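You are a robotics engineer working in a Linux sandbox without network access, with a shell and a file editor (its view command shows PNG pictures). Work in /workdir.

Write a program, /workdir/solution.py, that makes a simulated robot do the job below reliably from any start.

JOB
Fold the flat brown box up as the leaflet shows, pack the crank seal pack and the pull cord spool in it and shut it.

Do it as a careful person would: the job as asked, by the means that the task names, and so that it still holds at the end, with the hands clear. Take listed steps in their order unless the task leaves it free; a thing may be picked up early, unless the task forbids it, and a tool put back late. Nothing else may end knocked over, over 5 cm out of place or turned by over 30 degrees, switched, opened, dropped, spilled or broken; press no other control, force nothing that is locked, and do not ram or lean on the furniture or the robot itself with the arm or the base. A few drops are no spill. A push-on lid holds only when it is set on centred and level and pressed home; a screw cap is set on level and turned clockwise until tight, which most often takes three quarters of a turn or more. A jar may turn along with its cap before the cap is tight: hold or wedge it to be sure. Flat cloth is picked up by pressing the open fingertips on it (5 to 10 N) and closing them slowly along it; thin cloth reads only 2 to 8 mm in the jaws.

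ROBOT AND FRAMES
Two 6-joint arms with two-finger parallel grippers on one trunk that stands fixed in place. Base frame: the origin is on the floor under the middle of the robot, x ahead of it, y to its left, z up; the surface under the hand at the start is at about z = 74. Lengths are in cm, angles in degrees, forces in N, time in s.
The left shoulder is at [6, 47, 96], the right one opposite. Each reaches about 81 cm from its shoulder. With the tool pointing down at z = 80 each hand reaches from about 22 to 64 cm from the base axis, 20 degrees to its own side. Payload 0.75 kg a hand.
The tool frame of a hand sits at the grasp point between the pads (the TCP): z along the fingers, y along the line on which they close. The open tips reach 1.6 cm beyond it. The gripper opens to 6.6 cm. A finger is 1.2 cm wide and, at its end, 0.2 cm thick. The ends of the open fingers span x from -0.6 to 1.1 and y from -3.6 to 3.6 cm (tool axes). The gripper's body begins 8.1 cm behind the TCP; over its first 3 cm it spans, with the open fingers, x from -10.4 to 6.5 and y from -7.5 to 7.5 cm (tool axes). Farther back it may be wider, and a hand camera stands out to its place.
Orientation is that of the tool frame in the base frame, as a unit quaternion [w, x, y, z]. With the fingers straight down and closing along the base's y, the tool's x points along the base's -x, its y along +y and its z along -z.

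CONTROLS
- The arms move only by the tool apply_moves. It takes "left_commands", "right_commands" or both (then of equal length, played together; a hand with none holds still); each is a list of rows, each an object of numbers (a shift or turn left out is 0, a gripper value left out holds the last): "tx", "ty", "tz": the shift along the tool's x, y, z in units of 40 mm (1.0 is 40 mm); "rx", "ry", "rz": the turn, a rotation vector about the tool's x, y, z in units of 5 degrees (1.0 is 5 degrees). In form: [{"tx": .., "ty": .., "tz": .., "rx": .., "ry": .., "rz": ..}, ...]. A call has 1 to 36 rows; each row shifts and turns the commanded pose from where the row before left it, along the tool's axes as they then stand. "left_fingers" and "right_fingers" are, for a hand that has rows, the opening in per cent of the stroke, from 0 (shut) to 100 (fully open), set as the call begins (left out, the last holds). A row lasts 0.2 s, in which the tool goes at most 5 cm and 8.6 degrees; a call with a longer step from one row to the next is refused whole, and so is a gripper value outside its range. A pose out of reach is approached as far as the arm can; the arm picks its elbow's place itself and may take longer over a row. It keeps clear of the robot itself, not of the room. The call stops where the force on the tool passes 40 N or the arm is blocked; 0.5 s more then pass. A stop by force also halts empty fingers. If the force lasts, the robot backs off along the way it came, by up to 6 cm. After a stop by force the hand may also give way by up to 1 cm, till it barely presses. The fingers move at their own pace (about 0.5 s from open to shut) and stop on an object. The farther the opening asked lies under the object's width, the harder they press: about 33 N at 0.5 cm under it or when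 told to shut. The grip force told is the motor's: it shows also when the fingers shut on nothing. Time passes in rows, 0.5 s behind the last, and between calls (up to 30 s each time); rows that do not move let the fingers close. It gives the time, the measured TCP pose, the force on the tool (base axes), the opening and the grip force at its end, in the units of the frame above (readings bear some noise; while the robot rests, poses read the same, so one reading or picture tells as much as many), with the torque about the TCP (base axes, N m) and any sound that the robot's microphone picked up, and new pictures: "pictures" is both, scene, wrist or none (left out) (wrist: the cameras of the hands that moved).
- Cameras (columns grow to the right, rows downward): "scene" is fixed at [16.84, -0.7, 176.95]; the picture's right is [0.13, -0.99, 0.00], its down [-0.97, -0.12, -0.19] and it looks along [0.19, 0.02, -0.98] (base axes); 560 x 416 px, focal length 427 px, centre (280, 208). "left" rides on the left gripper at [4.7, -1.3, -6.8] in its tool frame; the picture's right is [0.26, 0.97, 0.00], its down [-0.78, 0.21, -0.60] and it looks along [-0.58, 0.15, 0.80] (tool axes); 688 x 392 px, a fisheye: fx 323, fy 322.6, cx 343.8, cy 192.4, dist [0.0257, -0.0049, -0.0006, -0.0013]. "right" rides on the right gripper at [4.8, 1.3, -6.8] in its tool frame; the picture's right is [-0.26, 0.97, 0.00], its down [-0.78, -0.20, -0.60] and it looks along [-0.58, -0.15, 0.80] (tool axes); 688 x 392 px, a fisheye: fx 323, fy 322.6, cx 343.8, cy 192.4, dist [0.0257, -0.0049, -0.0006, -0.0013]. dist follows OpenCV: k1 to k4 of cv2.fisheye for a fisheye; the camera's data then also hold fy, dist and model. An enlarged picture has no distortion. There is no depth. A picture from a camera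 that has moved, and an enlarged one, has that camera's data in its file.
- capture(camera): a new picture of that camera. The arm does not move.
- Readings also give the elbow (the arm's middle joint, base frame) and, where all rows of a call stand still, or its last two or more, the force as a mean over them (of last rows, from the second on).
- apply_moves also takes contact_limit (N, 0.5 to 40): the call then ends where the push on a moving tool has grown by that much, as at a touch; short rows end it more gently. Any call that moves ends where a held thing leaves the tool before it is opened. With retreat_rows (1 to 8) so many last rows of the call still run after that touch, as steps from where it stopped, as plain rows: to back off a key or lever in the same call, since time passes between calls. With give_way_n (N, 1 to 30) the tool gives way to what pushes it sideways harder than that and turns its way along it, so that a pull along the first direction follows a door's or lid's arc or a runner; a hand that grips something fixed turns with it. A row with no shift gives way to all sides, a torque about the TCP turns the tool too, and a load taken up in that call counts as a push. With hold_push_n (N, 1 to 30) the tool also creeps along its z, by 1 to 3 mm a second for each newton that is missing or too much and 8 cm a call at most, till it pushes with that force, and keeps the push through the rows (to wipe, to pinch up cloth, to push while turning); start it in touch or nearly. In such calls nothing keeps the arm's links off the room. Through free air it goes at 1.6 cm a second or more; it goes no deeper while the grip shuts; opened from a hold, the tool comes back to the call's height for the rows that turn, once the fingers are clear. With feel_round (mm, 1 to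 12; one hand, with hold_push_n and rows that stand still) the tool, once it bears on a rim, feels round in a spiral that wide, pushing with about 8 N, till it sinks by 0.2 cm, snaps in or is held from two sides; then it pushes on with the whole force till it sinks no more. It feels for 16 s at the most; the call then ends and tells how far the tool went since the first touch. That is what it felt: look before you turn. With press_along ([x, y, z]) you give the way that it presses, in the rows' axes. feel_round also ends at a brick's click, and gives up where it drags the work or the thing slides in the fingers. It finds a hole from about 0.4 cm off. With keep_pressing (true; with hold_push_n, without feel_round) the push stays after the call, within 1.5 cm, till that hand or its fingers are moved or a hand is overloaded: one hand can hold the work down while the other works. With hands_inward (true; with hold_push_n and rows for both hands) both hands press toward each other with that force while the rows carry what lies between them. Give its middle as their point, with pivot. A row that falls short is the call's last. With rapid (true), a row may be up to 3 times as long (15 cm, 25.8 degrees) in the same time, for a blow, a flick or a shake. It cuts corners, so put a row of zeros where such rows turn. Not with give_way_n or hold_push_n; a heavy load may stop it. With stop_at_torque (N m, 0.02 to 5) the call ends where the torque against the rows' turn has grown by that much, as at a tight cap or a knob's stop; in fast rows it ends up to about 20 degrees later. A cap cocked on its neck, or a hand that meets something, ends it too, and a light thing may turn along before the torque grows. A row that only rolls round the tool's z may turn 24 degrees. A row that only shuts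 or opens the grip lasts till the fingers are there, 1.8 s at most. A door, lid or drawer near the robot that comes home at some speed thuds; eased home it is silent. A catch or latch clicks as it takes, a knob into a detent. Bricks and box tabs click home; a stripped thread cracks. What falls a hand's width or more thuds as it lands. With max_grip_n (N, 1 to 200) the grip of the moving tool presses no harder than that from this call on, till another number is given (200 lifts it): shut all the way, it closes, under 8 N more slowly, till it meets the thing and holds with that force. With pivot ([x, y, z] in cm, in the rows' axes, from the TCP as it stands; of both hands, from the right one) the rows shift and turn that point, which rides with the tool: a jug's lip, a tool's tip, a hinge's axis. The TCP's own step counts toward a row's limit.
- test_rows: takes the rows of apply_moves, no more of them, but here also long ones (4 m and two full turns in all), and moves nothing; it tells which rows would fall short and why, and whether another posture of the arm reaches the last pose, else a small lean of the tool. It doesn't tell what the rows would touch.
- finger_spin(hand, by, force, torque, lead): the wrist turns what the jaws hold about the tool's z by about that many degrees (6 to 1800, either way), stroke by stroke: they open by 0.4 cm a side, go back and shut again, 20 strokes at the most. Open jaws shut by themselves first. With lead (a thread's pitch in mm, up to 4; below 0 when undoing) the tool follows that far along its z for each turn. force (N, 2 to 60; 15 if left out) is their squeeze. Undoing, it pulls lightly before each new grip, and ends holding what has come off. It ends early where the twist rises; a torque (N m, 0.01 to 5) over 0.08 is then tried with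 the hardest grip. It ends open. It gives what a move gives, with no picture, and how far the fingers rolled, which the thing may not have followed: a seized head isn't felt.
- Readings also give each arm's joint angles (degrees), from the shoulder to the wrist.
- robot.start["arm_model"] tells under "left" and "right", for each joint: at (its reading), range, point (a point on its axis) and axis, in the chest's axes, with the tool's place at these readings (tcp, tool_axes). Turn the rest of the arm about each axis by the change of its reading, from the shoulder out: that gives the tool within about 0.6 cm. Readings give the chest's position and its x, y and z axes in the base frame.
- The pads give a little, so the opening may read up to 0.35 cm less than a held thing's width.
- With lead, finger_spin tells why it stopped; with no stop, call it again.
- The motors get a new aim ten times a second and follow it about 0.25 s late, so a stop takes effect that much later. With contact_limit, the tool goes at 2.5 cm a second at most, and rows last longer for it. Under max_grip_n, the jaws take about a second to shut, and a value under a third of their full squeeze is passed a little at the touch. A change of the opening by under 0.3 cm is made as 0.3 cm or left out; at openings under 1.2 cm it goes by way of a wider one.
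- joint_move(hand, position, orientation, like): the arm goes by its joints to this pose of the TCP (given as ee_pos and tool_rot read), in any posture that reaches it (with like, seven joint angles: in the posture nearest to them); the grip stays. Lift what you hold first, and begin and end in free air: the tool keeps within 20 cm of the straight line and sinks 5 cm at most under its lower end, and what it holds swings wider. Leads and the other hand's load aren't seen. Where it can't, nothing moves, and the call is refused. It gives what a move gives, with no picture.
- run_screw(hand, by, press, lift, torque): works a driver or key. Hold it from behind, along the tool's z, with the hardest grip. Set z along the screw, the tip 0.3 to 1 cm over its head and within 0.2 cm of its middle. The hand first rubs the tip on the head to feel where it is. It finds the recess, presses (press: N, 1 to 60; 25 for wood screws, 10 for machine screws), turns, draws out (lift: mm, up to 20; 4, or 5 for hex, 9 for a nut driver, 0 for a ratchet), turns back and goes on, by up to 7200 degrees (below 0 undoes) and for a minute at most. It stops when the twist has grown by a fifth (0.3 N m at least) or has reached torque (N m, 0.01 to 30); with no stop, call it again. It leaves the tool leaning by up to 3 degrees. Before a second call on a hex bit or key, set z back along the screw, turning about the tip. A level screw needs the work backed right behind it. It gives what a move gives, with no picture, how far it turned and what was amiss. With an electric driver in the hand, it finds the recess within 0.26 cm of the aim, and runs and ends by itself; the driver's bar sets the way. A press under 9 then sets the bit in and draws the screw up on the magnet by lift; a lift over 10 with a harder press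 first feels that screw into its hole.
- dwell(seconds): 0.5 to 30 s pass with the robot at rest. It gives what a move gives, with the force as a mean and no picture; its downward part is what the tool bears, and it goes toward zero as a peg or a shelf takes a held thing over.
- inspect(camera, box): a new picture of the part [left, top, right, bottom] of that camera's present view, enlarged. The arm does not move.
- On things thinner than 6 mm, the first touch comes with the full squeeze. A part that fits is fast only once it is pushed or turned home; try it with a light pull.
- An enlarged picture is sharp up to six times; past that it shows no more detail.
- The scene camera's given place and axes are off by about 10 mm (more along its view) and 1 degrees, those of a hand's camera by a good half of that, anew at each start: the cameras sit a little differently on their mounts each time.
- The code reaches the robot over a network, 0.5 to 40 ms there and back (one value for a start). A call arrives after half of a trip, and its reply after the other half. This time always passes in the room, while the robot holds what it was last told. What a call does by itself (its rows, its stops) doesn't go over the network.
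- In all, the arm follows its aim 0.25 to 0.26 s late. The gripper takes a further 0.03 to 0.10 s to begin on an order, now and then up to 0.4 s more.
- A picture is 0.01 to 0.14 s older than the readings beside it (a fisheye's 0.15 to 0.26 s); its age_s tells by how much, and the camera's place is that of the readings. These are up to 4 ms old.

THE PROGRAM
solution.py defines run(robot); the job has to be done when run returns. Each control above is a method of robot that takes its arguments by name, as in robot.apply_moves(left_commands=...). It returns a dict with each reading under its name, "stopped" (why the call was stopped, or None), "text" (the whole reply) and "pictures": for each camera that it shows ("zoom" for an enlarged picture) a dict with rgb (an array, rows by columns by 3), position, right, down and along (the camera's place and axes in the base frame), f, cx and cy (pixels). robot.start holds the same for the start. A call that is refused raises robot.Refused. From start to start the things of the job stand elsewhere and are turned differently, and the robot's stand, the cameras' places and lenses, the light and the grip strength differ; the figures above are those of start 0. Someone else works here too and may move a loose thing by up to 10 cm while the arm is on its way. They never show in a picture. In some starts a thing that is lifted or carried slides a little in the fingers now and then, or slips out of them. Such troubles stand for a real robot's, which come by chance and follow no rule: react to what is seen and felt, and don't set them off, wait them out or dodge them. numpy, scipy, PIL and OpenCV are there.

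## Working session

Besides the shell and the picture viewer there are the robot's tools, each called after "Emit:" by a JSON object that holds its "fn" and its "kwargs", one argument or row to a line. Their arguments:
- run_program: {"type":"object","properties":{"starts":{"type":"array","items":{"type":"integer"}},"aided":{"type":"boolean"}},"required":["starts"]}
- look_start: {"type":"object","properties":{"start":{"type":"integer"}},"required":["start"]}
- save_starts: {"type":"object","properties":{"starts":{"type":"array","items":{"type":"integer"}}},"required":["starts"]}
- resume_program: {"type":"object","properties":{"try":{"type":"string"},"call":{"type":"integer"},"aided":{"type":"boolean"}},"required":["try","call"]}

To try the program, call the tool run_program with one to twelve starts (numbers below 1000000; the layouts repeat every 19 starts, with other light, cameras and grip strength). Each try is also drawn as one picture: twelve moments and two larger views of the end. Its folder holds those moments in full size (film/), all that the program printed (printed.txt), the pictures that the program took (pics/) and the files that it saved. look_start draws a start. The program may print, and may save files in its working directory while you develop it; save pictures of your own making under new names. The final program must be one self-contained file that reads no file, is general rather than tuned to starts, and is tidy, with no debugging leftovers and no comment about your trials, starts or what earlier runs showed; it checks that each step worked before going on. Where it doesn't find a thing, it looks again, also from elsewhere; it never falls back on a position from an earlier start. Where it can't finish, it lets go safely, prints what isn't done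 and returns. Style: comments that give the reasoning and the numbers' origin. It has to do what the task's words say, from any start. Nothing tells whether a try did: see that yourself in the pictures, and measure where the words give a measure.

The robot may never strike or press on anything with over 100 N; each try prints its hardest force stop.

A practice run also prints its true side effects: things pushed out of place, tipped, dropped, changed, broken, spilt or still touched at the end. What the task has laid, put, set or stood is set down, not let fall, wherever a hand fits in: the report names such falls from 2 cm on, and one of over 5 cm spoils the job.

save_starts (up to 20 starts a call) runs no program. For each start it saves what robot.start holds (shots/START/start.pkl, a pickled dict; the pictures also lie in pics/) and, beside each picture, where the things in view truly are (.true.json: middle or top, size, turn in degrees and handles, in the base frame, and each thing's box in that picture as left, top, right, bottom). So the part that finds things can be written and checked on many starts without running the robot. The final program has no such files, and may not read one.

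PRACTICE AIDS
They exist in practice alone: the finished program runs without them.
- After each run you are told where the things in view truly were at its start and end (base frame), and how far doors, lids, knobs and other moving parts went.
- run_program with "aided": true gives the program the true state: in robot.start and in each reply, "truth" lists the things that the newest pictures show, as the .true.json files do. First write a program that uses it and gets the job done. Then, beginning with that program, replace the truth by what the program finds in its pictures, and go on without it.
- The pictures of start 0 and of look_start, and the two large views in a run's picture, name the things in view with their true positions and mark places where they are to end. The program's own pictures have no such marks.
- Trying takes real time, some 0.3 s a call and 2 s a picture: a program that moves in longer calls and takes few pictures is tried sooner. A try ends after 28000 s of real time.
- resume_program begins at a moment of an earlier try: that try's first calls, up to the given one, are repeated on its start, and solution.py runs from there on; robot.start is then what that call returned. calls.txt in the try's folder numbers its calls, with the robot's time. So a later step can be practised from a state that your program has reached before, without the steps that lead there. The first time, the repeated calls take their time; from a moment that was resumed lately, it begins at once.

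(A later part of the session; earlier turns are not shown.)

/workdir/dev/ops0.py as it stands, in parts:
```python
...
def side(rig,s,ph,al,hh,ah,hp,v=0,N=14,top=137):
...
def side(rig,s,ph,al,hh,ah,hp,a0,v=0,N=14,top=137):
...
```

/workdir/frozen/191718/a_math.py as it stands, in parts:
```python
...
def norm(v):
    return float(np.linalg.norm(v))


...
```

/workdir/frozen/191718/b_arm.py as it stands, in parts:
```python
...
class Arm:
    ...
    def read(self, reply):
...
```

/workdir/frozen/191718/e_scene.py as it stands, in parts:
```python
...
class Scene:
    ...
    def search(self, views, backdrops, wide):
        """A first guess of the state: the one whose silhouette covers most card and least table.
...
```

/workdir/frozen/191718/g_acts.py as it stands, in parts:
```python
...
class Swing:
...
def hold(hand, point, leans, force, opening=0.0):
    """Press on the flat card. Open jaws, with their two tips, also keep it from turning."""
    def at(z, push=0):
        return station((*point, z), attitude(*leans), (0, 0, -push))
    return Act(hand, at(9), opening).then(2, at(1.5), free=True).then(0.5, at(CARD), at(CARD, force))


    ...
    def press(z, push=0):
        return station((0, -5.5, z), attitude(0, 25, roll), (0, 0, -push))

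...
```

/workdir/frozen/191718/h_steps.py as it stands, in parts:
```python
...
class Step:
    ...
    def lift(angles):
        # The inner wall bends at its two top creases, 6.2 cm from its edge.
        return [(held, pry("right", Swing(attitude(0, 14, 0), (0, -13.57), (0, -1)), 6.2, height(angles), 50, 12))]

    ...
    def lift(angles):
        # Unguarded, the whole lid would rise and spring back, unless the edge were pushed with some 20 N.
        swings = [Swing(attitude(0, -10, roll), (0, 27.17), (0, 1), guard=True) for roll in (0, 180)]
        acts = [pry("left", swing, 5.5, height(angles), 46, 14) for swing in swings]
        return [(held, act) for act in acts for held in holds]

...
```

```bash
cd /workdir && cat > dev/side.py <<'E'
import sys,re,glob,numpy as np
P=lambda s:np.array(s.split(),float)
for d in sys.argv[1:]:
    L=open(d+'/log.txt').read().split('\n'); step=''; box=None; hold=None; tr={}
    for i,l in enumerate(L):
        if l.startswith('STEP'): step=l[5:].split(' call')[0]
        if l.startswith('WAY'): way=l.split()[1:3]; legs=[]; b0=box; t0=dict(tr)
        for k,v in re.findall(r' (side[+-])=(-?\d+)',l): tr[k]=v
        m=re.search(r'box\[([^\]]*)\]',l)
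        if m: box=P(m[1])
        m=re.match(r'#\d+ t\d+ n(\d+) ([LR])\[([^\]]*)\] e\[([^\]]*)\] F\[([^\]]*)\]',l)
        if m and step.startswith('lift the') and 'side' in step:
            g,e,F=P(m[3]),P(m[4]),P(m[5])
            if abs(g[0])<5 and g[2]<.5: hold=(e[2],F)
            elif abs(g[0])>7 and m[2]==way[1][0].upper(): legs.append((int(m[1]),g,e,F,box))
        if l.startswith('RESULT lift') and 'side' in step:
            s=1 if 'far' in step else -1; k=[j for j,x in enumerate(legs) if x[0]>=17 and x[1][2]<7]
            if not k: continue
            k=k[0]; land,press,lift=legs[k-2:k+1]; first=lift[0]<22
            print(d[5:8],d.split('start')[1].rjust(2),'far ' if s>0 else 'near','w%-2s%s'%(way[0],way[1][0]),'1st' if first else '2nd','true0',t0.get('side'+'+-'[s<0],'?').rjust(2),
              'box %.0f,%.0f,%.0f'%tuple(land[4]),'hold %.1f %2d'%(hold[0],hold[1][2]),'| land ez%5.2f Fz%3d'%(land[2][2],land[3][2]),'| press eu%5.2f ez%5.2f N%3d Fz%3d'%(-s*press[2][0],press[2][2]-land[2][2],s*press[3][0],press[3][2]),
              '| slid %.1f'%np.linalg.norm((lift[4]-land[4])[:2]),'lift eu%5.2f N%3d'%(-s*lift[2][0],s*lift[3][0]),'OK' if s*lift[3][0]>4 else 'xx',l.split()[-1])
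E
python3 dev/side.py runs/062_start* | grep 1st; python3 dev/side.py runs/05[78]_start* | grep 1st | grep -c OK;  python3 dev/side.py runs/05[78]_start* | grep xx
```

```text
062 23 far  w0 l 1st true0  ? box 33,7,9 hold 0.0 16 | land ez 0.03 Fz  6 | press eu 0.03 ez 0.00 N 23 Fz 11 | slid 0.0 lift eu 0.11 N 17 OK 12.1
062 23 near w2 r 1st true0  ? box 38,6,15 hold 0.0 22 | land ez-0.06 Fz  9 | press eu 0.55 ez 0.00 N 16 Fz  8 | slid 1.0 lift eu 1.98 N -1 xx 0.8
062 23 near w6 r 1st true0  2 box 39,6,16 hold 0.1 25 | land ez 0.01 Fz  9 | press eu 0.13 ez-0.02 N 21 Fz 11 | slid 0.4 lift eu 0.48 N  8 OK 11.3
062 24 far  w0 l 1st true0  ? box 37,10,-1 hold 0.1 16 | land ez 0.01 Fz  6 | press eu 0.09 ez 0.04 N 24 Fz 12 | slid 0.4 lift eu 0.30 N 18 OK 8.4
062 24 near w0 l 1st true0  ? box 38,6,-30 hold -0.1 21 | land ez 0.01 Fz  8 | press eu 0.52 ez 0.12 N 15 Fz -1 | slid 0.7 lift eu 1.50 N  1 xx 7.1
062 25 far  w2 r 1st true0  ? box 29,3,-16 hold 0.0 17 | land ez 0.01 Fz  7 | press eu-0.01 ez 0.03 N 15 Fz 16 | slid 0.3 lift eu-0.04 N 14 OK 6.2
062 25 far  w2 r 1st true0  7 box 28,3,-17 hold 0.0 17 | land ez 0.04 Fz  7 | press eu 0.09 ez-0.02 N 17 Fz 10 | slid 0.0 lift eu 0.05 N 14 OK 10.8
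062 25 near w10r 1st true0  ? box 38,12,14 hold 0.0 22 | land ez-0.04 Fz  8 | press eu 0.19 ez-0.05 N 19 Fz 12 | slid 0.9 lift eu 0.76 N 10 OK 20.0
062 26 near w2 r 1st true0  ? box 39,12,11 hold -0.1 22 | land ez-0.04 Fz 11 | press eu 0.20 ez-0.06 N 20 Fz 11 | slid 0.7 lift eu 0.73 N 10 OK 8.7
062 26 far  w0 l 1st true0  ? box 40,13,14 hold 0.1 18 | land ez-0.12 Fz  5 | press eu 0.14 ez 0.01 N 23 Fz 10 | slid 0.0 lift eu 0.30 N 16 OK 11.2
062 27 far  w2 r 1st true0  ? box 28,9,-37 hold 0.0 19 | land ez-0.00 Fz 10 | press eu-0.27 ez-0.06 N 16 Fz 16 | slid 0.0 lift eu-0.08 N 15 OK 13.8
062 27 near w2 r 1st true0  ? box 40,6,15 hold -0.0 23 | land ez-0.10 Fz 11 | press eu 0.32 ez 0.03 N 19 Fz 12 | slid 0.9 lift eu 1.84 N  0 xx 3.3
062 27 near w6 r 1st true0  3 box 41,6,17 hold -0.0 23 | land ez 0.00 Fz  8 | press eu 0.17 ez 0.03 N 21 Fz 10 | slid 0.6 lift eu 0.57 N  8 OK 11.8
062 28 far  w2 r 1st true0  ? box 34,-2,-17 hold 0.1 18 | land ez-0.03 Fz  4 | press eu 0.08 ez 0.01 N 15 Fz 11 | slid 0.0 lift eu 0.15 N 16 OK 9.2
062 28 near w0 l 1st true0  ? box 39,2,-22 hold -0.0 21 | land ez 0.02 Fz  9 | press eu 0.50 ez 0.07 N 18 Fz 10 | slid 1.0 lift eu 1.79 N  1 xx 7.9
062 28 near w0 l 1st true0  ? box 39,2,-23 hold 0.0 19 | land ez 0.04 Fz  8 | press eu 0.38 ez 0.05 N 15 Fz  4 | slid 0.6 lift eu 1.59 N  1 xx 8.9
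062 28 near w0 l 1st true0  3 box 40,2,-24 hold -0.0 26 | land ez 0.06 Fz 11 | press eu 0.20 ez-0.01 N 21 Fz 12 | slid 0.7 lift eu-0.11 N -1 xx 10.1
062 28 near w4 l 1st true0  5 box 40,2,-23 hold 0.0 22 | land ez 0.11 Fz  9 | press eu 0.73 ez 0.34 N 11 Fz -2 | slid 0.6 lift eu 0.47 N  6 OK 14.8
062 31 far  w0 l 1st true0  ? box 38,5,31 hold -0.0 20 | land ez 0.09 Fz  8 | press eu 0.03 ez-0.03 N 17 Fz 14 | slid 0.0 lift eu 0.09 N 15 OK 10.8
062 31 near w3 r 1st true0  ? box 38,5,32 hold 0.3 22 | land ez 0.02 Fz 11 | press eu 0.58 ez-0.01 N 14 Fz  3 | slid 0.9 lift eu 1.49 N  0 xx 0.2
062 31 near w7 r 1st true0  ? box 38,5,35 hold 0.3 22 | land ez 0.04 Fz  9 | press eu 0.60 ez 0.15 N 14 Fz  3 | slid 0.9 lift eu 1.55 N -1 xx 11.0
062 31 near w11r 1st true0  2 box 40,6,39 hold 0.3 22 | land ez 0.03 Fz  4 | press eu 0.24 ez-0.03 N 17 Fz 11 | slid 0.8 lift eu 1.48 N -1 xx 2.9
062 31 near w2 r 1st true0  0 box 42,-2,20 hold 0.1 25 | land ez 0.05 Fz  9 | press eu 0.29 ez-0.05 N 18 Fz 11 | slid 0.8 lift eu 1.64 N  0 xx 3.3
062 31 near w1 l 1st true0  2 box 43,-2,21 hold 0.2 21 | land ez 0.00 Fz 10 | press eu 0.03 ez 0.05 N 14 Fz 17 | slid 1.6 lift eu 2.81 N  0 xx 3.4
062 31 near w6 r 1st true0  2 box 44,-1,19 hold 0.1 24 | land ez 0.07 Fz 12 | press eu 0.23 ez-0.01 N 20 Fz 11 | slid 0.6 lift eu 0.50 N 10 OK 18.0
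062 32 near w1 l 1st true0  ? box 42,3,15 hold 0.2 23 | land ez-0.03 Fz  6 | press eu 0.07 ez-0.05 N 16 Fz 12 | slid 1.5 lift eu 2.44 N  1 xx 5.4
062 32 near w1 l 1st true0  4 box 44,3,14 hold 0.2 22 | land ez-0.05 Fz  9 | press eu 0.11 ez 0.00 N 17 Fz 15 | slid 1.1 lift eu 1.00 N  8 OK 9.8
062 32 far  w0 l 1st true0  ? box 35,16,8 hold 0.1 18 | land ez 0.03 Fz  9 | press eu 0.08 ez 0.02 N 24 Fz 12 | slid 0.4 lift eu 0.26 N 16 OK 11.7
062 34 far  w0 l 1st true0  ? box 40,9,19 hold -0.1 17 | land ez 0.17 Fz  6 | press eu 0.97 ez 0.01 N 15 Fz 15 | slid 0.0 lift eu 2.80 N  5 OK 1.9
062 34 far  w1 l 1st true0  ? box 40,9,19 hold 0.2 17 | land ez-0.05 Fz  6 | press eu 0.31 ez 0.02 N 17 Fz 13 | slid 1.7 lift eu 2.76 N  6 OK 0.0
062 34 far  w4 l 1st true0  ? box 38,8,20 hold -0.1 17 | land ez 0.01 Fz  8 | press eu 0.14 ez-0.01 N 23 Fz 12 | slid 0.3 lift eu 0.18 N 16 OK 11.6
062 34 near w10r 1st true0  ? box 38,8,22 hold 0.1 20 | land ez-0.04 Fz  5 | press eu 0.57 ez-0.06 N 16 Fz  8 | slid 0.9 lift eu 2.03 N  0 xx 2.5
062 34 near w2 r 1st true0  2 box 38,8,24 hold 0.0 22 | land ez-0.07 Fz  9 | press eu 0.23 ez 0.00 N 18 Fz 10 | slid 0.7 lift eu 0.71 N  6 OK 9.7
062 35 far  w0 l 1st true0  ? box 36,9,24 hold 0.0 16 | land ez 0.02 Fz  6 | press eu 0.16 ez-0.03 N 20 Fz 13 | slid 0.3 lift eu 0.26 N 16 OK 10.6
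062 35 near w2 r 1st true0  ? box 42,-2,14 hold 0.0 20 | land ez 0.00 Fz 10 | press eu 0.40 ez 0.00 N 17 Fz 12 | slid 0.8 lift eu 1.67 N  0 xx 3.4
062 35 near w1 l 1st true0  3 box 43,-2,15 hold 0.3 22 | land ez 0.04 Fz  9 | press eu-0.03 ez-0.03 N 15 Fz 16 | slid 1.5 lift eu 1.22 N  8 OK 7.5
46
057 13 far  w1 l 2nd true0 12 box 35,17,16 hold 1.2 26 | land ez 0.07 Fz  5 | press eu 0.27 ez 0.00 N 18 Fz 12 | slid 0.4 lift eu-2.73 N  0 xx 11.0
057  4 far  w0 l 1st true0  ? box 33,7,9 hold 0.1 19 | land ez 0.06 Fz 14 | press eu-0.20 ez-0.02 N 21 Fz 15 | slid 0.4 lift eu-0.40 N -1 xx 0.5
057  7 far  w1 l 2nd true0 12 box 40,13,11 hold 0.9 24 | land ez-0.06 Fz  3 | press eu 0.33 ez-0.06 N 18 Fz 10 | slid 0.3 lift eu-2.88 N -5 xx 13.1
057  9 near w0 l 1st true0  ? box 39,2,-22 hold -0.0 22 | land ez 0.02 Fz  2 | press eu 0.26 ez 0.14 N 18 Fz  1 | slid 0.3 lift eu 1.53 N  0 xx 4.4
058  0 near w8 l 1st true0  ? box 38,4,-20 hold -0.1 21 | land ez 0.02 Fz 17 | press eu 0.40 ez 0.27 N 18 Fz -1 | slid 0.4 lift eu 1.37 N  2 xx 6.1
058 12 near w3 r 1st true0  ? box 37,5,32 hold 0.3 29 | land ez 0.03 Fz  8 | press eu 0.46 ez 0.00 N 18 Fz  3 | slid 0.6 lift eu 1.50 N  0 xx 4.4
058  5 near w0 l 1st true0  ? box 38,6,-29 hold 0.0 21 | land ez 0.06 Fz  8 | press eu 0.32 ez 0.11 N 17 Fz  0 | slid 0.3 lift eu 1.44 N  2 xx 9.6
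058  8 far  w2 r 2nd true0 10 box 28,9,-37 hold 0.0 18 | land ez-0.01 Fz  6 | press eu 0.11 ez-0.06 N 16 Fz 13 | slid 0.0 lift eu 0.66 N  3 xx 34.9
```

```bash
cd /workdir && wc -l src/*
```

```text
      0 src/__pycache__
    154 src/a_math.py
    206 src/b_arm.py
    160 src/c_cam.py
    175 src/d_card.py
    107 src/dev.py
    137 src/e_find.py
    106 src/e_room.py
    210 src/e_scene.py
    313 src/f_rig.py
    329 src/g_acts.py
    132 src/h_steps.py
      1 src/head.txt
    163 src/i_plan.py
    181 src/j_eyes.py
    183 src/k_move.py
    160 src/l_job.py
   2717 totalwc: src/__pycache__: Is a directory
```

```bash
cd /workdir && cat src/g_acts.py
```

```text
from f_rig import *  #dev


# ---------------------------------------------------------------- the folds
#
# A crease springs back to about 0.62 * (its greatest angle) - 4 degrees, once that angle has
# been held for 3.5 s (17 rows). So whatever has to stay square by itself is bent to some 155.
# The table is slippery: one hand presses the box down while the other works on it.

def mark(s):
    return "+" if s > 0 else "-"


def pad_corner(R, outward):
    """The lowest point on the pad of that open finger which lies toward `outward` (tool frame)."""
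    return TIP + (-0.49 * np.sign(round(R[2, 0], 1)), OPEN / 2 * np.sign(R[:, 1] @ outward), 0)


class Swing:
    """Stations for one open finger's pad that follows a panel round a crease on the table.

    With `guard`, the hand turns along the arc about its other finger, which so stays low and
    keeps the card behind the crease from rising.
    """

    def __init__(self, R, hinge, outward, guard=False):
        self.R, self.hinge, self.outward, self.guard = R, vec(*hinge, 0), vec(*outward, 0), guard
        self.pad = pad_corner(R, self.outward)

    def at(self, out, up, push=(0, 0, 0), turn=0.0):
        R = rot(turn * np.cross(self.outward, UP)) @ self.R
        return station(self.hinge + out * self.outward + up * UP, R, push, self.pad)

    def arc(self, angle, radius, inward=0.0, onward=0.0, sink=0.0):
        c, s = cosd(angle), sind(angle)
        push = (-inward * c - onward * s) * self.outward + (onward * c - inward * s) * UP
        up = radius * s - sink
        return self.at(radius * c, up, push, self.guard * np.degrees(up / OPEN))


@functools.lru_cache(None)
def hold(hand, point, leans, force, opening=0.0):
    """Press on the flat card. Open jaws, with their two tips, also keep it from turning."""
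    def at(z, push=0):
        return station((*point, z), attitude(*leans), (0, 0, -push))
    return Act(hand, at(9), opening).then(2, at(1.5), free=True).then(0.5, at(CARD), at(CARD, force))


def pry(hand, swing, radius, height, end, force):
    """Lift a panel by its free edge, which is `height` above the table.

    No finger fits under flat card. So a pad that leans like a ramp is pressed against the edge,
    hard enough for friction to carry it, and goes up the arc with it. The tip is held down while
    that push builds up, or it would ride over the edge.
    """
    begin = np.degrees(np.arcsin(np.clip(height / radius, 0, 1)))
    sink, down = min(height, 1.8), height < 0.5
    out, low = radius * cosd(begin) + 0.4, radius * sind(begin) - sink

    def lifted(a, share=1.0):
        return swing.arc(a, radius, share * force * np.interp(a, (15, 70), (1, 0.4)), share * min(0.18 * (a - begin), 3.5), sink)

    act = Act(hand, swing.at(radius + 0.8, 9), OPEN).then(2, swing.at(out, low + 1.2), free=True)
    act.then(0.4, swing.at(out, low, -2 * down * UP), landing=down).then(0.4, swing.arc(begin, radius, force, -7 * down, sink))
    act.then(0.4, *map(lifted, np.linspace(begin, end, 5)), wait=8)
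    act.then(0.6, lifted(0.7 * end, 0.5), swing.arc(0.5 * end, radius + 0.2, sink=sink), swing.at(radius + 0.9, 2))
    return act.then(2, swing.at(radius + 0.9, 9), free=True)


def side_swing(hand, s, lean, roll):
    # Leaning 11 degrees keeps the idle finger off the card.
    own = SIDE[hand]
    return Swing(attitude(-11 * s, -lean * own, roll * own), (HALF_U * s, 2 * own), (s, 0))


def lift_side(hand, swing, angle):
    """Two strokes bring a side to about 30 degrees, from where a finger gets behind it."""
    return pry(hand, swing, 5.77, 5.77 * sind(max(angle, 0)), 30 if angle < 7 else 66, 14)


def fold_side(hand, swing, angle):
    """Push a side over to 154 degrees. Its ears then lie on the walls and resist, hence 10 N."""
    out, low = 5.77 * cosd(angle) + 0.35, min(5.77 * sind(angle) - 1.5, 4)

    def over(a, push):
        return swing.arc(a - 3.5, 4.55, onward=push)

    act = Act(hand, swing.at(out + 0.8, 9), OPEN).then(1.5, swing.at(out + 0.8, low), free=True)
    act.then(0.5, swing.at(out, low), *(swing.arc(a, 5.77, 2, min(0.15 * (a - angle), 4), 1.4) for a in np.arange(angle + 8, 92, 13)))
    act.then(0.6, over(105, 4), over(120, 4.5), over(135, 6), over(146, 9), over(154, 10.5), wait=32)
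    return act.then(0.9, over(135, 2), over(120, 2), over(100, 2), swing.at(2.85, 4.7), swing.at(2.85, 9))


def on_card(angles, panel, point, fingers, flip, **changes):
    """A station with the fingertips at a point of a panel, pointing as given in its frame."""
    p, R = fold({**angles, **changes})[panel]
    return station(p + R @ vec(point), R @ axes(fingers, (0, 0, flip)))


# One card between the pads reads 0.2, nothing 0.0.
ONE_CARD = (0.08, 0.45)


def bend(hand, grip, angle, most, rest, wide):
    """Take a panel by its faces and turn it about its crease; grip(angle, back) gives the stations.

    Pushing won't do here: the crease that the panel hangs from is softer than its own.
    """
    act = Act(hand, grip(angle, 6), wide).then(1.5, grip(angle, 0), free=True)
    act.then(1, opening=0, wait=3, grip=ONE_CARD)
    act.then(0.7, *(grip(a, 0) for a in np.linspace(angle, most, 10)[1:]), wait=17, grip=ONE_CARD)
    act.then(0.7, *(grip(a, 0) for a in np.linspace(most, rest, 5)[1:]))
    return act.then(1, opening=2.6, wait=2).then(1.5, grip(rest, 6))


def fold_ear(hand, angles, s, t, flip):
    side, ear = "side" + mark(s), ("back ear" if t > 0 else "front ear") + mark(s)

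    def grip(angle, back):
        return on_card(angles, ear, (s * (12.4 + 0.85 * back), t * 11.2, 0), (-s, 0, 0), flip, **{ear: angle, side: 89.5})

    # Folding the side has bent the ear backward; the open jaws gather in 20 degrees of that.
    return bend(hand, grip, max(angles[ear], min(angles[ear] + 20, 2)), 156, 88, 6)


def turn_wing(angles, s, tilt, flip):
    """A wing can be turned to 120 degrees in the grip; then the hand would meet the flap."""
    wing, fingers = "wing" + mark(s), vec(-s * sind(tilt), -cosd(tilt), 0)

    def grip(angle, back):
        return on_card(angles, wing, vec(s * 12.2, 24, 0) - 1.2 * back * fingers, fingers, flip, **{wing: angle})

    return bend("left", grip, angles[wing], 120, 68, 4)


def pinch_wing(angles, s, tilt, flip):
    """Squeeze wing and lid together, 4.1 cm from their crease, to 166 degrees.

    That leaves the wing at about 94; under 87 it would jam on the side's top as the lid shuts.
    """
    lid = fold(angles)["lid"]

    def half(angle):
        return (180 - angle) / 2

    def width(angle):
        return 2 * (4.1 * sind(half(angle)) + CARD / 2 * cosd(half(angle)))

    def at(angle, back=0.0, v=23.3):
        c, n = cosd(half(angle)), sind(half(angle))
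        middle = vec(-s * c, 0, n)
        R = axes(vec(0, -cosd(tilt), 0) + middle * sind(tilt), flip * vec(s * n, 0, c))
        corner = TIP + (0.49 * np.sign(R[:, 0] @ middle), 0, 0)
        point = vec(s * LID_HALF, v, 0) + middle * (4.1 * c - CARD / 2 * n - back)
        return station(lid[0] + lid[1] @ point, lid[1] @ R, contact=corner)

    first = 90 if angles["wing" + mark(s)] < 78 else 100
    act = Act("left", at(first, 4, 28), OPEN).then(1.2, at(first, 4), at(first, 1), free=True).then(0.6, at(first))
    for angle in np.linspace(first, 166, 5)[1:]:
        act.then(0.8, at(angle), opening=width(angle), wait=1 if angle < 166 else 26)
    return act.then(1, at(105, 1.2), opening=OPEN).then(1.5, at(100, 3), at(100, 4, 29))


def turn_flap(angles, tilt, flip):
    """The flap is left at under 60 degrees, so that it presses on the front wall from inside."""
    fingers = vec(sind(tilt), -cosd(tilt), 0)

    def grip(angle, back):
        return on_card(angles, "flap", vec(0, 32, 0) - back * fingers, fingers, flip, flap=angle)

    return bend("left", grip, angles["flap"], 105, 59, 4)


def raise_wall(hand, swing, length, radius, push):
    """Slip a finger under the lifted end of the front wall or the lid, `length` from the crease, and stand it up."""
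    act = Act(hand, swing.at(length + 1.5, 7), OPEN).then(1.5, swing.at(length + 1.2, 2.5), free=True)
    act.then(0.5, swing.at(length + 1, 0.55), swing.at(length - 0.9, 0.55))
    rise = ((75 / radius, length - 1.5), (150 / radius + 3, (length + radius) / 2 - 0.8), (30, radius))
    act.then(0.9, *(swing.arc(a, r, onward=push) for a, r in rise))
    act.then(0.4 + radius / 20, *(swing.arc(a, radius, onward=push) for a in (45, 60, 75, 90, 98)), wait=15)
    return act.then(1.7, *(swing.arc(a, radius) for a in (78, 60, 42)), swing.arc(32, length + 2))


def roll_front(angles):
    """Roll the front wall over the ears and snap its tabs into their slots.

    One finger leads the inner wall round while the other, outside, keeps the front wall upright.
    """
    def on_inner(turn, radius, front=90):
        """A point (v, z) of the inner wall's outer face; `turn` is the bend of the two top creases together."""
        top = vec(0, 6.07) + 0.68 * vec(sind(turn / 2), cosd(turn / 2))
        point = top + radius * vec(sind(turn), cosd(turn)) + CARD / 2 * vec(-cosd(turn), sind(turn))
        return rot_z(90 - front)[:2, :2] @ point - (HALF_V, 0)

    def pad(point, tilt, opening=OPEN, turn=0.0, push=0.0):
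        return station((0, *point), attitude(0, tilt, 0), push * vec(0, cosd(turn), -sind(turn)), TIP + (0, opening / 2, 0))

    def lead(turn, front=90, radius=4.6, push=0):
        return pad(on_inner(turn, radius, front), 35 - turn / 18, OPEN, turn, push)

    def upright(front, back=0.0):
        R, point = attitude(0, 35 + 0.62 * (90 - front), 0), rot_z(90 - front)[:2, :2] @ (-CARD / 2, 4.5)
        return station(vec(0, point[0] - HALF_V, point[1]) - back * R[:, 2], R, contact=TIP - (0, OPEN / 2, 0))

    def astride(z, push=0):
        return station((0, -7.33, z), attitude(0, 0, 0), (0, 0, -push))

    front, bent = angles["front"], angles["top"] + angles["inner"]
    rolled = front > 75 and bent > 145
    if rolled:
        act = Act("right", astride(9), 5).then(1, astride(2.1), free=True)
    elif bent > 60:
        # The top has been bent before and has sprung back, so the outer finger has to stand the wall up.
        front = np.clip(front, 40, 80)
        act = Act("right", upright(front - 10, 6), OPEN).then(1.2, upright(front - 10))
        act.then(0.7, *map(upright, np.linspace(front, 88, 4)))
    else:
        front, bent = min(front, 60), max(bent, 15)
        act = Act("right", lead(bent - 10, front - 9, 8.7), OPEN).then(1.5, lead(bent - 10, front - 9, 1.4))
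        act.then(0.7, *(lead(bent, angle, 1.4) for angle in np.linspace(front, 84, 5)))
        # Of the two top creases, the one that gives first grows softer and takes the whole bend. That
        # has to be the front wall's: so the finger pushes close to them, and drags outward as it goes.
        for turn, radius, push in ((30, 1.4, 11), (45, 1.5, 12), (60, 1.7, 11), (75, 1.9, 10),
                                   (90, 2.2, 9), (102, 2.6, 8), (100, 4.6, 4)):
            if turn > bent:
                act.then(0.3, lead(turn, 90, radius, push))
    for turn, radius, tilt in () if rolled else ((110, 4.6, 20), (128, 4.6, 8), (146, 4.6, 0), (162, 4.4, -2)):
        point = on_inner(turn, radius)
        opening = (point[0] + 8.1) / cosd(tilt)
        act.then(0.5, pad(point, tilt, opening, turn, 3), opening=opening, wait=1)
    # The tabs drag on the bottom and lock unless the pinch also lifts them a little. Then a
    # light grip slides down and takes the inner wall along till they click.
    act.then(0.12, astride(2.1), astride(2.7), opening=0, wait=3).then(0.5, opening=0, wait=4, max_grip_n=13)
    for z, push in ((2.5, 5), (2.3, 10), (2.1, 14), (1.8, 16)):
        act.then(0.3, astride(z, push), wait=1)
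    return act.then(1, relax=True, wait=3).then(1, opening=3, wait=3, max_grip_n=200).then(1.5, astride(9))


def shut_lid(angles, lean, roll):
    """Shut the lid with the wings inside the sides and the flap inside the front wall.

    The open left hand takes the back wall and the lid like a V-block. The right first keeps the
    box from sliding away, then tucks the flap in, and at last presses the lid home.
    `gape` is the lid's angle above level.
    """
    def left(point, push=(0, 0)):
        return station((0, *point), attitude(0, -lean, 0), (0, *push), TIP - (0, OPEN / 2 + 0.13, 0))

    def right(point, push=0):
        return station((0, *point), attitude(0, 50, roll), (0, push, 0))

    def press(z, push=0):
        return station((0, -5.5, z), attitude(0, 25, roll), (0, 0, -push))

    def under(angle, radius):
        return left(vec(HALF_V, CARD / 2) + radius * vec(cosd(angle), sind(angle)) + CARD / 2 * vec(sind(angle), -cosd(angle)))

    def along(gape, distance, above=CARD / 2):
        return distance * vec(-cosd(gape), sind(gape)) + above * vec(sind(gape), cosd(gape))

    hinge = vec(HALF_V, 5.94)

    def on_lid(gape, distance):
        return left(hinge + along(gape, distance), along(gape, 0, -2.5))

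    def on_flap(gape, flap, off=0.25):
        # Nearer the flap's crease than 3 cm, the push would bend the lid down instead.
        return hinge + along(gape, LID_LENGTH, 0) + along(gape - flap, np.interp(flap, (60, 112), (3.9, 3.3)), off)

    def steady(gape):
        return on_lid(gape, 4.3 / cosd(gape))

    first, flap = min(angles["back"] + 0.7 * angles["lid"], 70), angles["flap"]
    act = Act("left", under(first - 14, 27), OPEN, helper=(right((-11, 7)), 0.0))
    act.then(1.2, under(first - 14, 24), under(first - 12, 18), other=[right((-8, 4.3))], free=True)
    act.then(1.2, *(under(a, r) for a, r in ((first, 18), (max(first, 55), 17), (70, 14.5), (82, 12), (90, 10.7))))
    # The flap's edge clears the front wall from a gape of 22; the finger sinks by some 3 more.
    act.then(0.4, *(on_lid(gape, 4.9) for gape in (75, 60, 50, 40, 33)))
    act.then(1.5, other=[right((-12, 6)), right(on_flap(30, flap, 2) - (3, 0)), right(on_flap(30, flap, 1.5))])
    for gape, angle, push in ((30, flap, 0), (30, 75, 0), (30, 92, 3), (30, 112, 5), (25, 112, 5), (20, 110, 4), (16, 104, 3)):
        act.then(0.5, steady(gape + 3 * (gape > 20)), other=[right(on_flap(gape, angle), push)])
    # Pressing the lid home on a flap that is still outside would bend that backward for good.
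    act.then(1, steady(12), other=[right((-14, 9))],
             expect={"back": (88, 3), "lid": (83, 5), "flap": (92, 20), "back ear+": (89.5, 0.3), "back ear-": (89.5, 0.3)})
    act.then(1, other=[press(11), press(9.5)])
    act.then(0.3, steady(8), other=[press(6.1, 2)], wait=22)
    act.then(1, left((6, 10)), left((10, 16)))
    return act.then(1, other=[press(6.3), press(12)])


def grip_side(hand, angles, s, lean, flip):
    """Take a standing side by its top, to slide the box."""
    side, fingers = "side" + mark(s), (-s * cosd(lean), -SIDE[hand] * sind(lean), 0)

    def at(u):
        # The grip squares the side up; pulled outward, it would lose some of its fold.
        return on_card(angles, side, (s * u, 2 * SIDE[hand], 0), fingers, flip, **{side: 90.5})
    return Act(hand, at(19), 3).then(1.5, at(13.4), free=True).then(1, opening=0, wait=3, grip=ONE_CARD)


def above_thing(tilt, z, spot=(0, 0, 0)):
    """The jaws across a thing's width, z above its foot; `tilt` leans the hand along its length."""
    return station((spot[0], spot[1], z + 0.5 * abs(sind(tilt))), rot_z(spot[2]) @ attitude(tilt, 0, 0))


# The pack is 5 wide and the spool 5.2; the pads give by up to 0.35.
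ONE_THING = (4.3, 5.6)
# Carrying heights of the fingertips: clear of the other thing, and of the box's walls.
CARRY_LOW, CARRY_HIGH = 3.7, 8.0


def eyeing_thing(tilt, spot=(0, 0, 0)):
    """The hand's camera looks 36 degrees ahead of the fingers, so it sees a thing whole from a little behind it."""
    back = (3.5 + 0.15 * tilt) * vec(cosd(spot[2]), sind(spot[2]), 0)
    return above_thing(tilt, CARRY_HIGH, spot - back)


def pick_up(hand, tilt, floor):
    act = Act(hand, eyeing_thing(tilt), OPEN)
    act.then(1.5, above_thing(tilt, CARRY_HIGH), above_thing(tilt, floor + 2.8), free=True)
    act.then(0.4, above_thing(tilt, floor + 0.45), free=True)
    return act.then(1, opening=0, wait=6, max_grip_n=25, grip=ONE_THING)


def set_down(hand, tilt, floor, spot=(0, 0, 0)):
    act = Act(hand, above_thing(tilt, CARRY_HIGH, spot), 5.2)
    act.then(1.2, above_thing(tilt, floor + 1.8, spot), grip=ONE_THING).then(0.4, above_thing(tilt, floor + 0.35, spot), wait=1)
    act.then(1, opening=OPEN, wait=3, max_grip_n=200)
    return act.then(1.2, above_thing(tilt, CARRY_HIGH, spot), eyeing_thing(tilt, spot))
```

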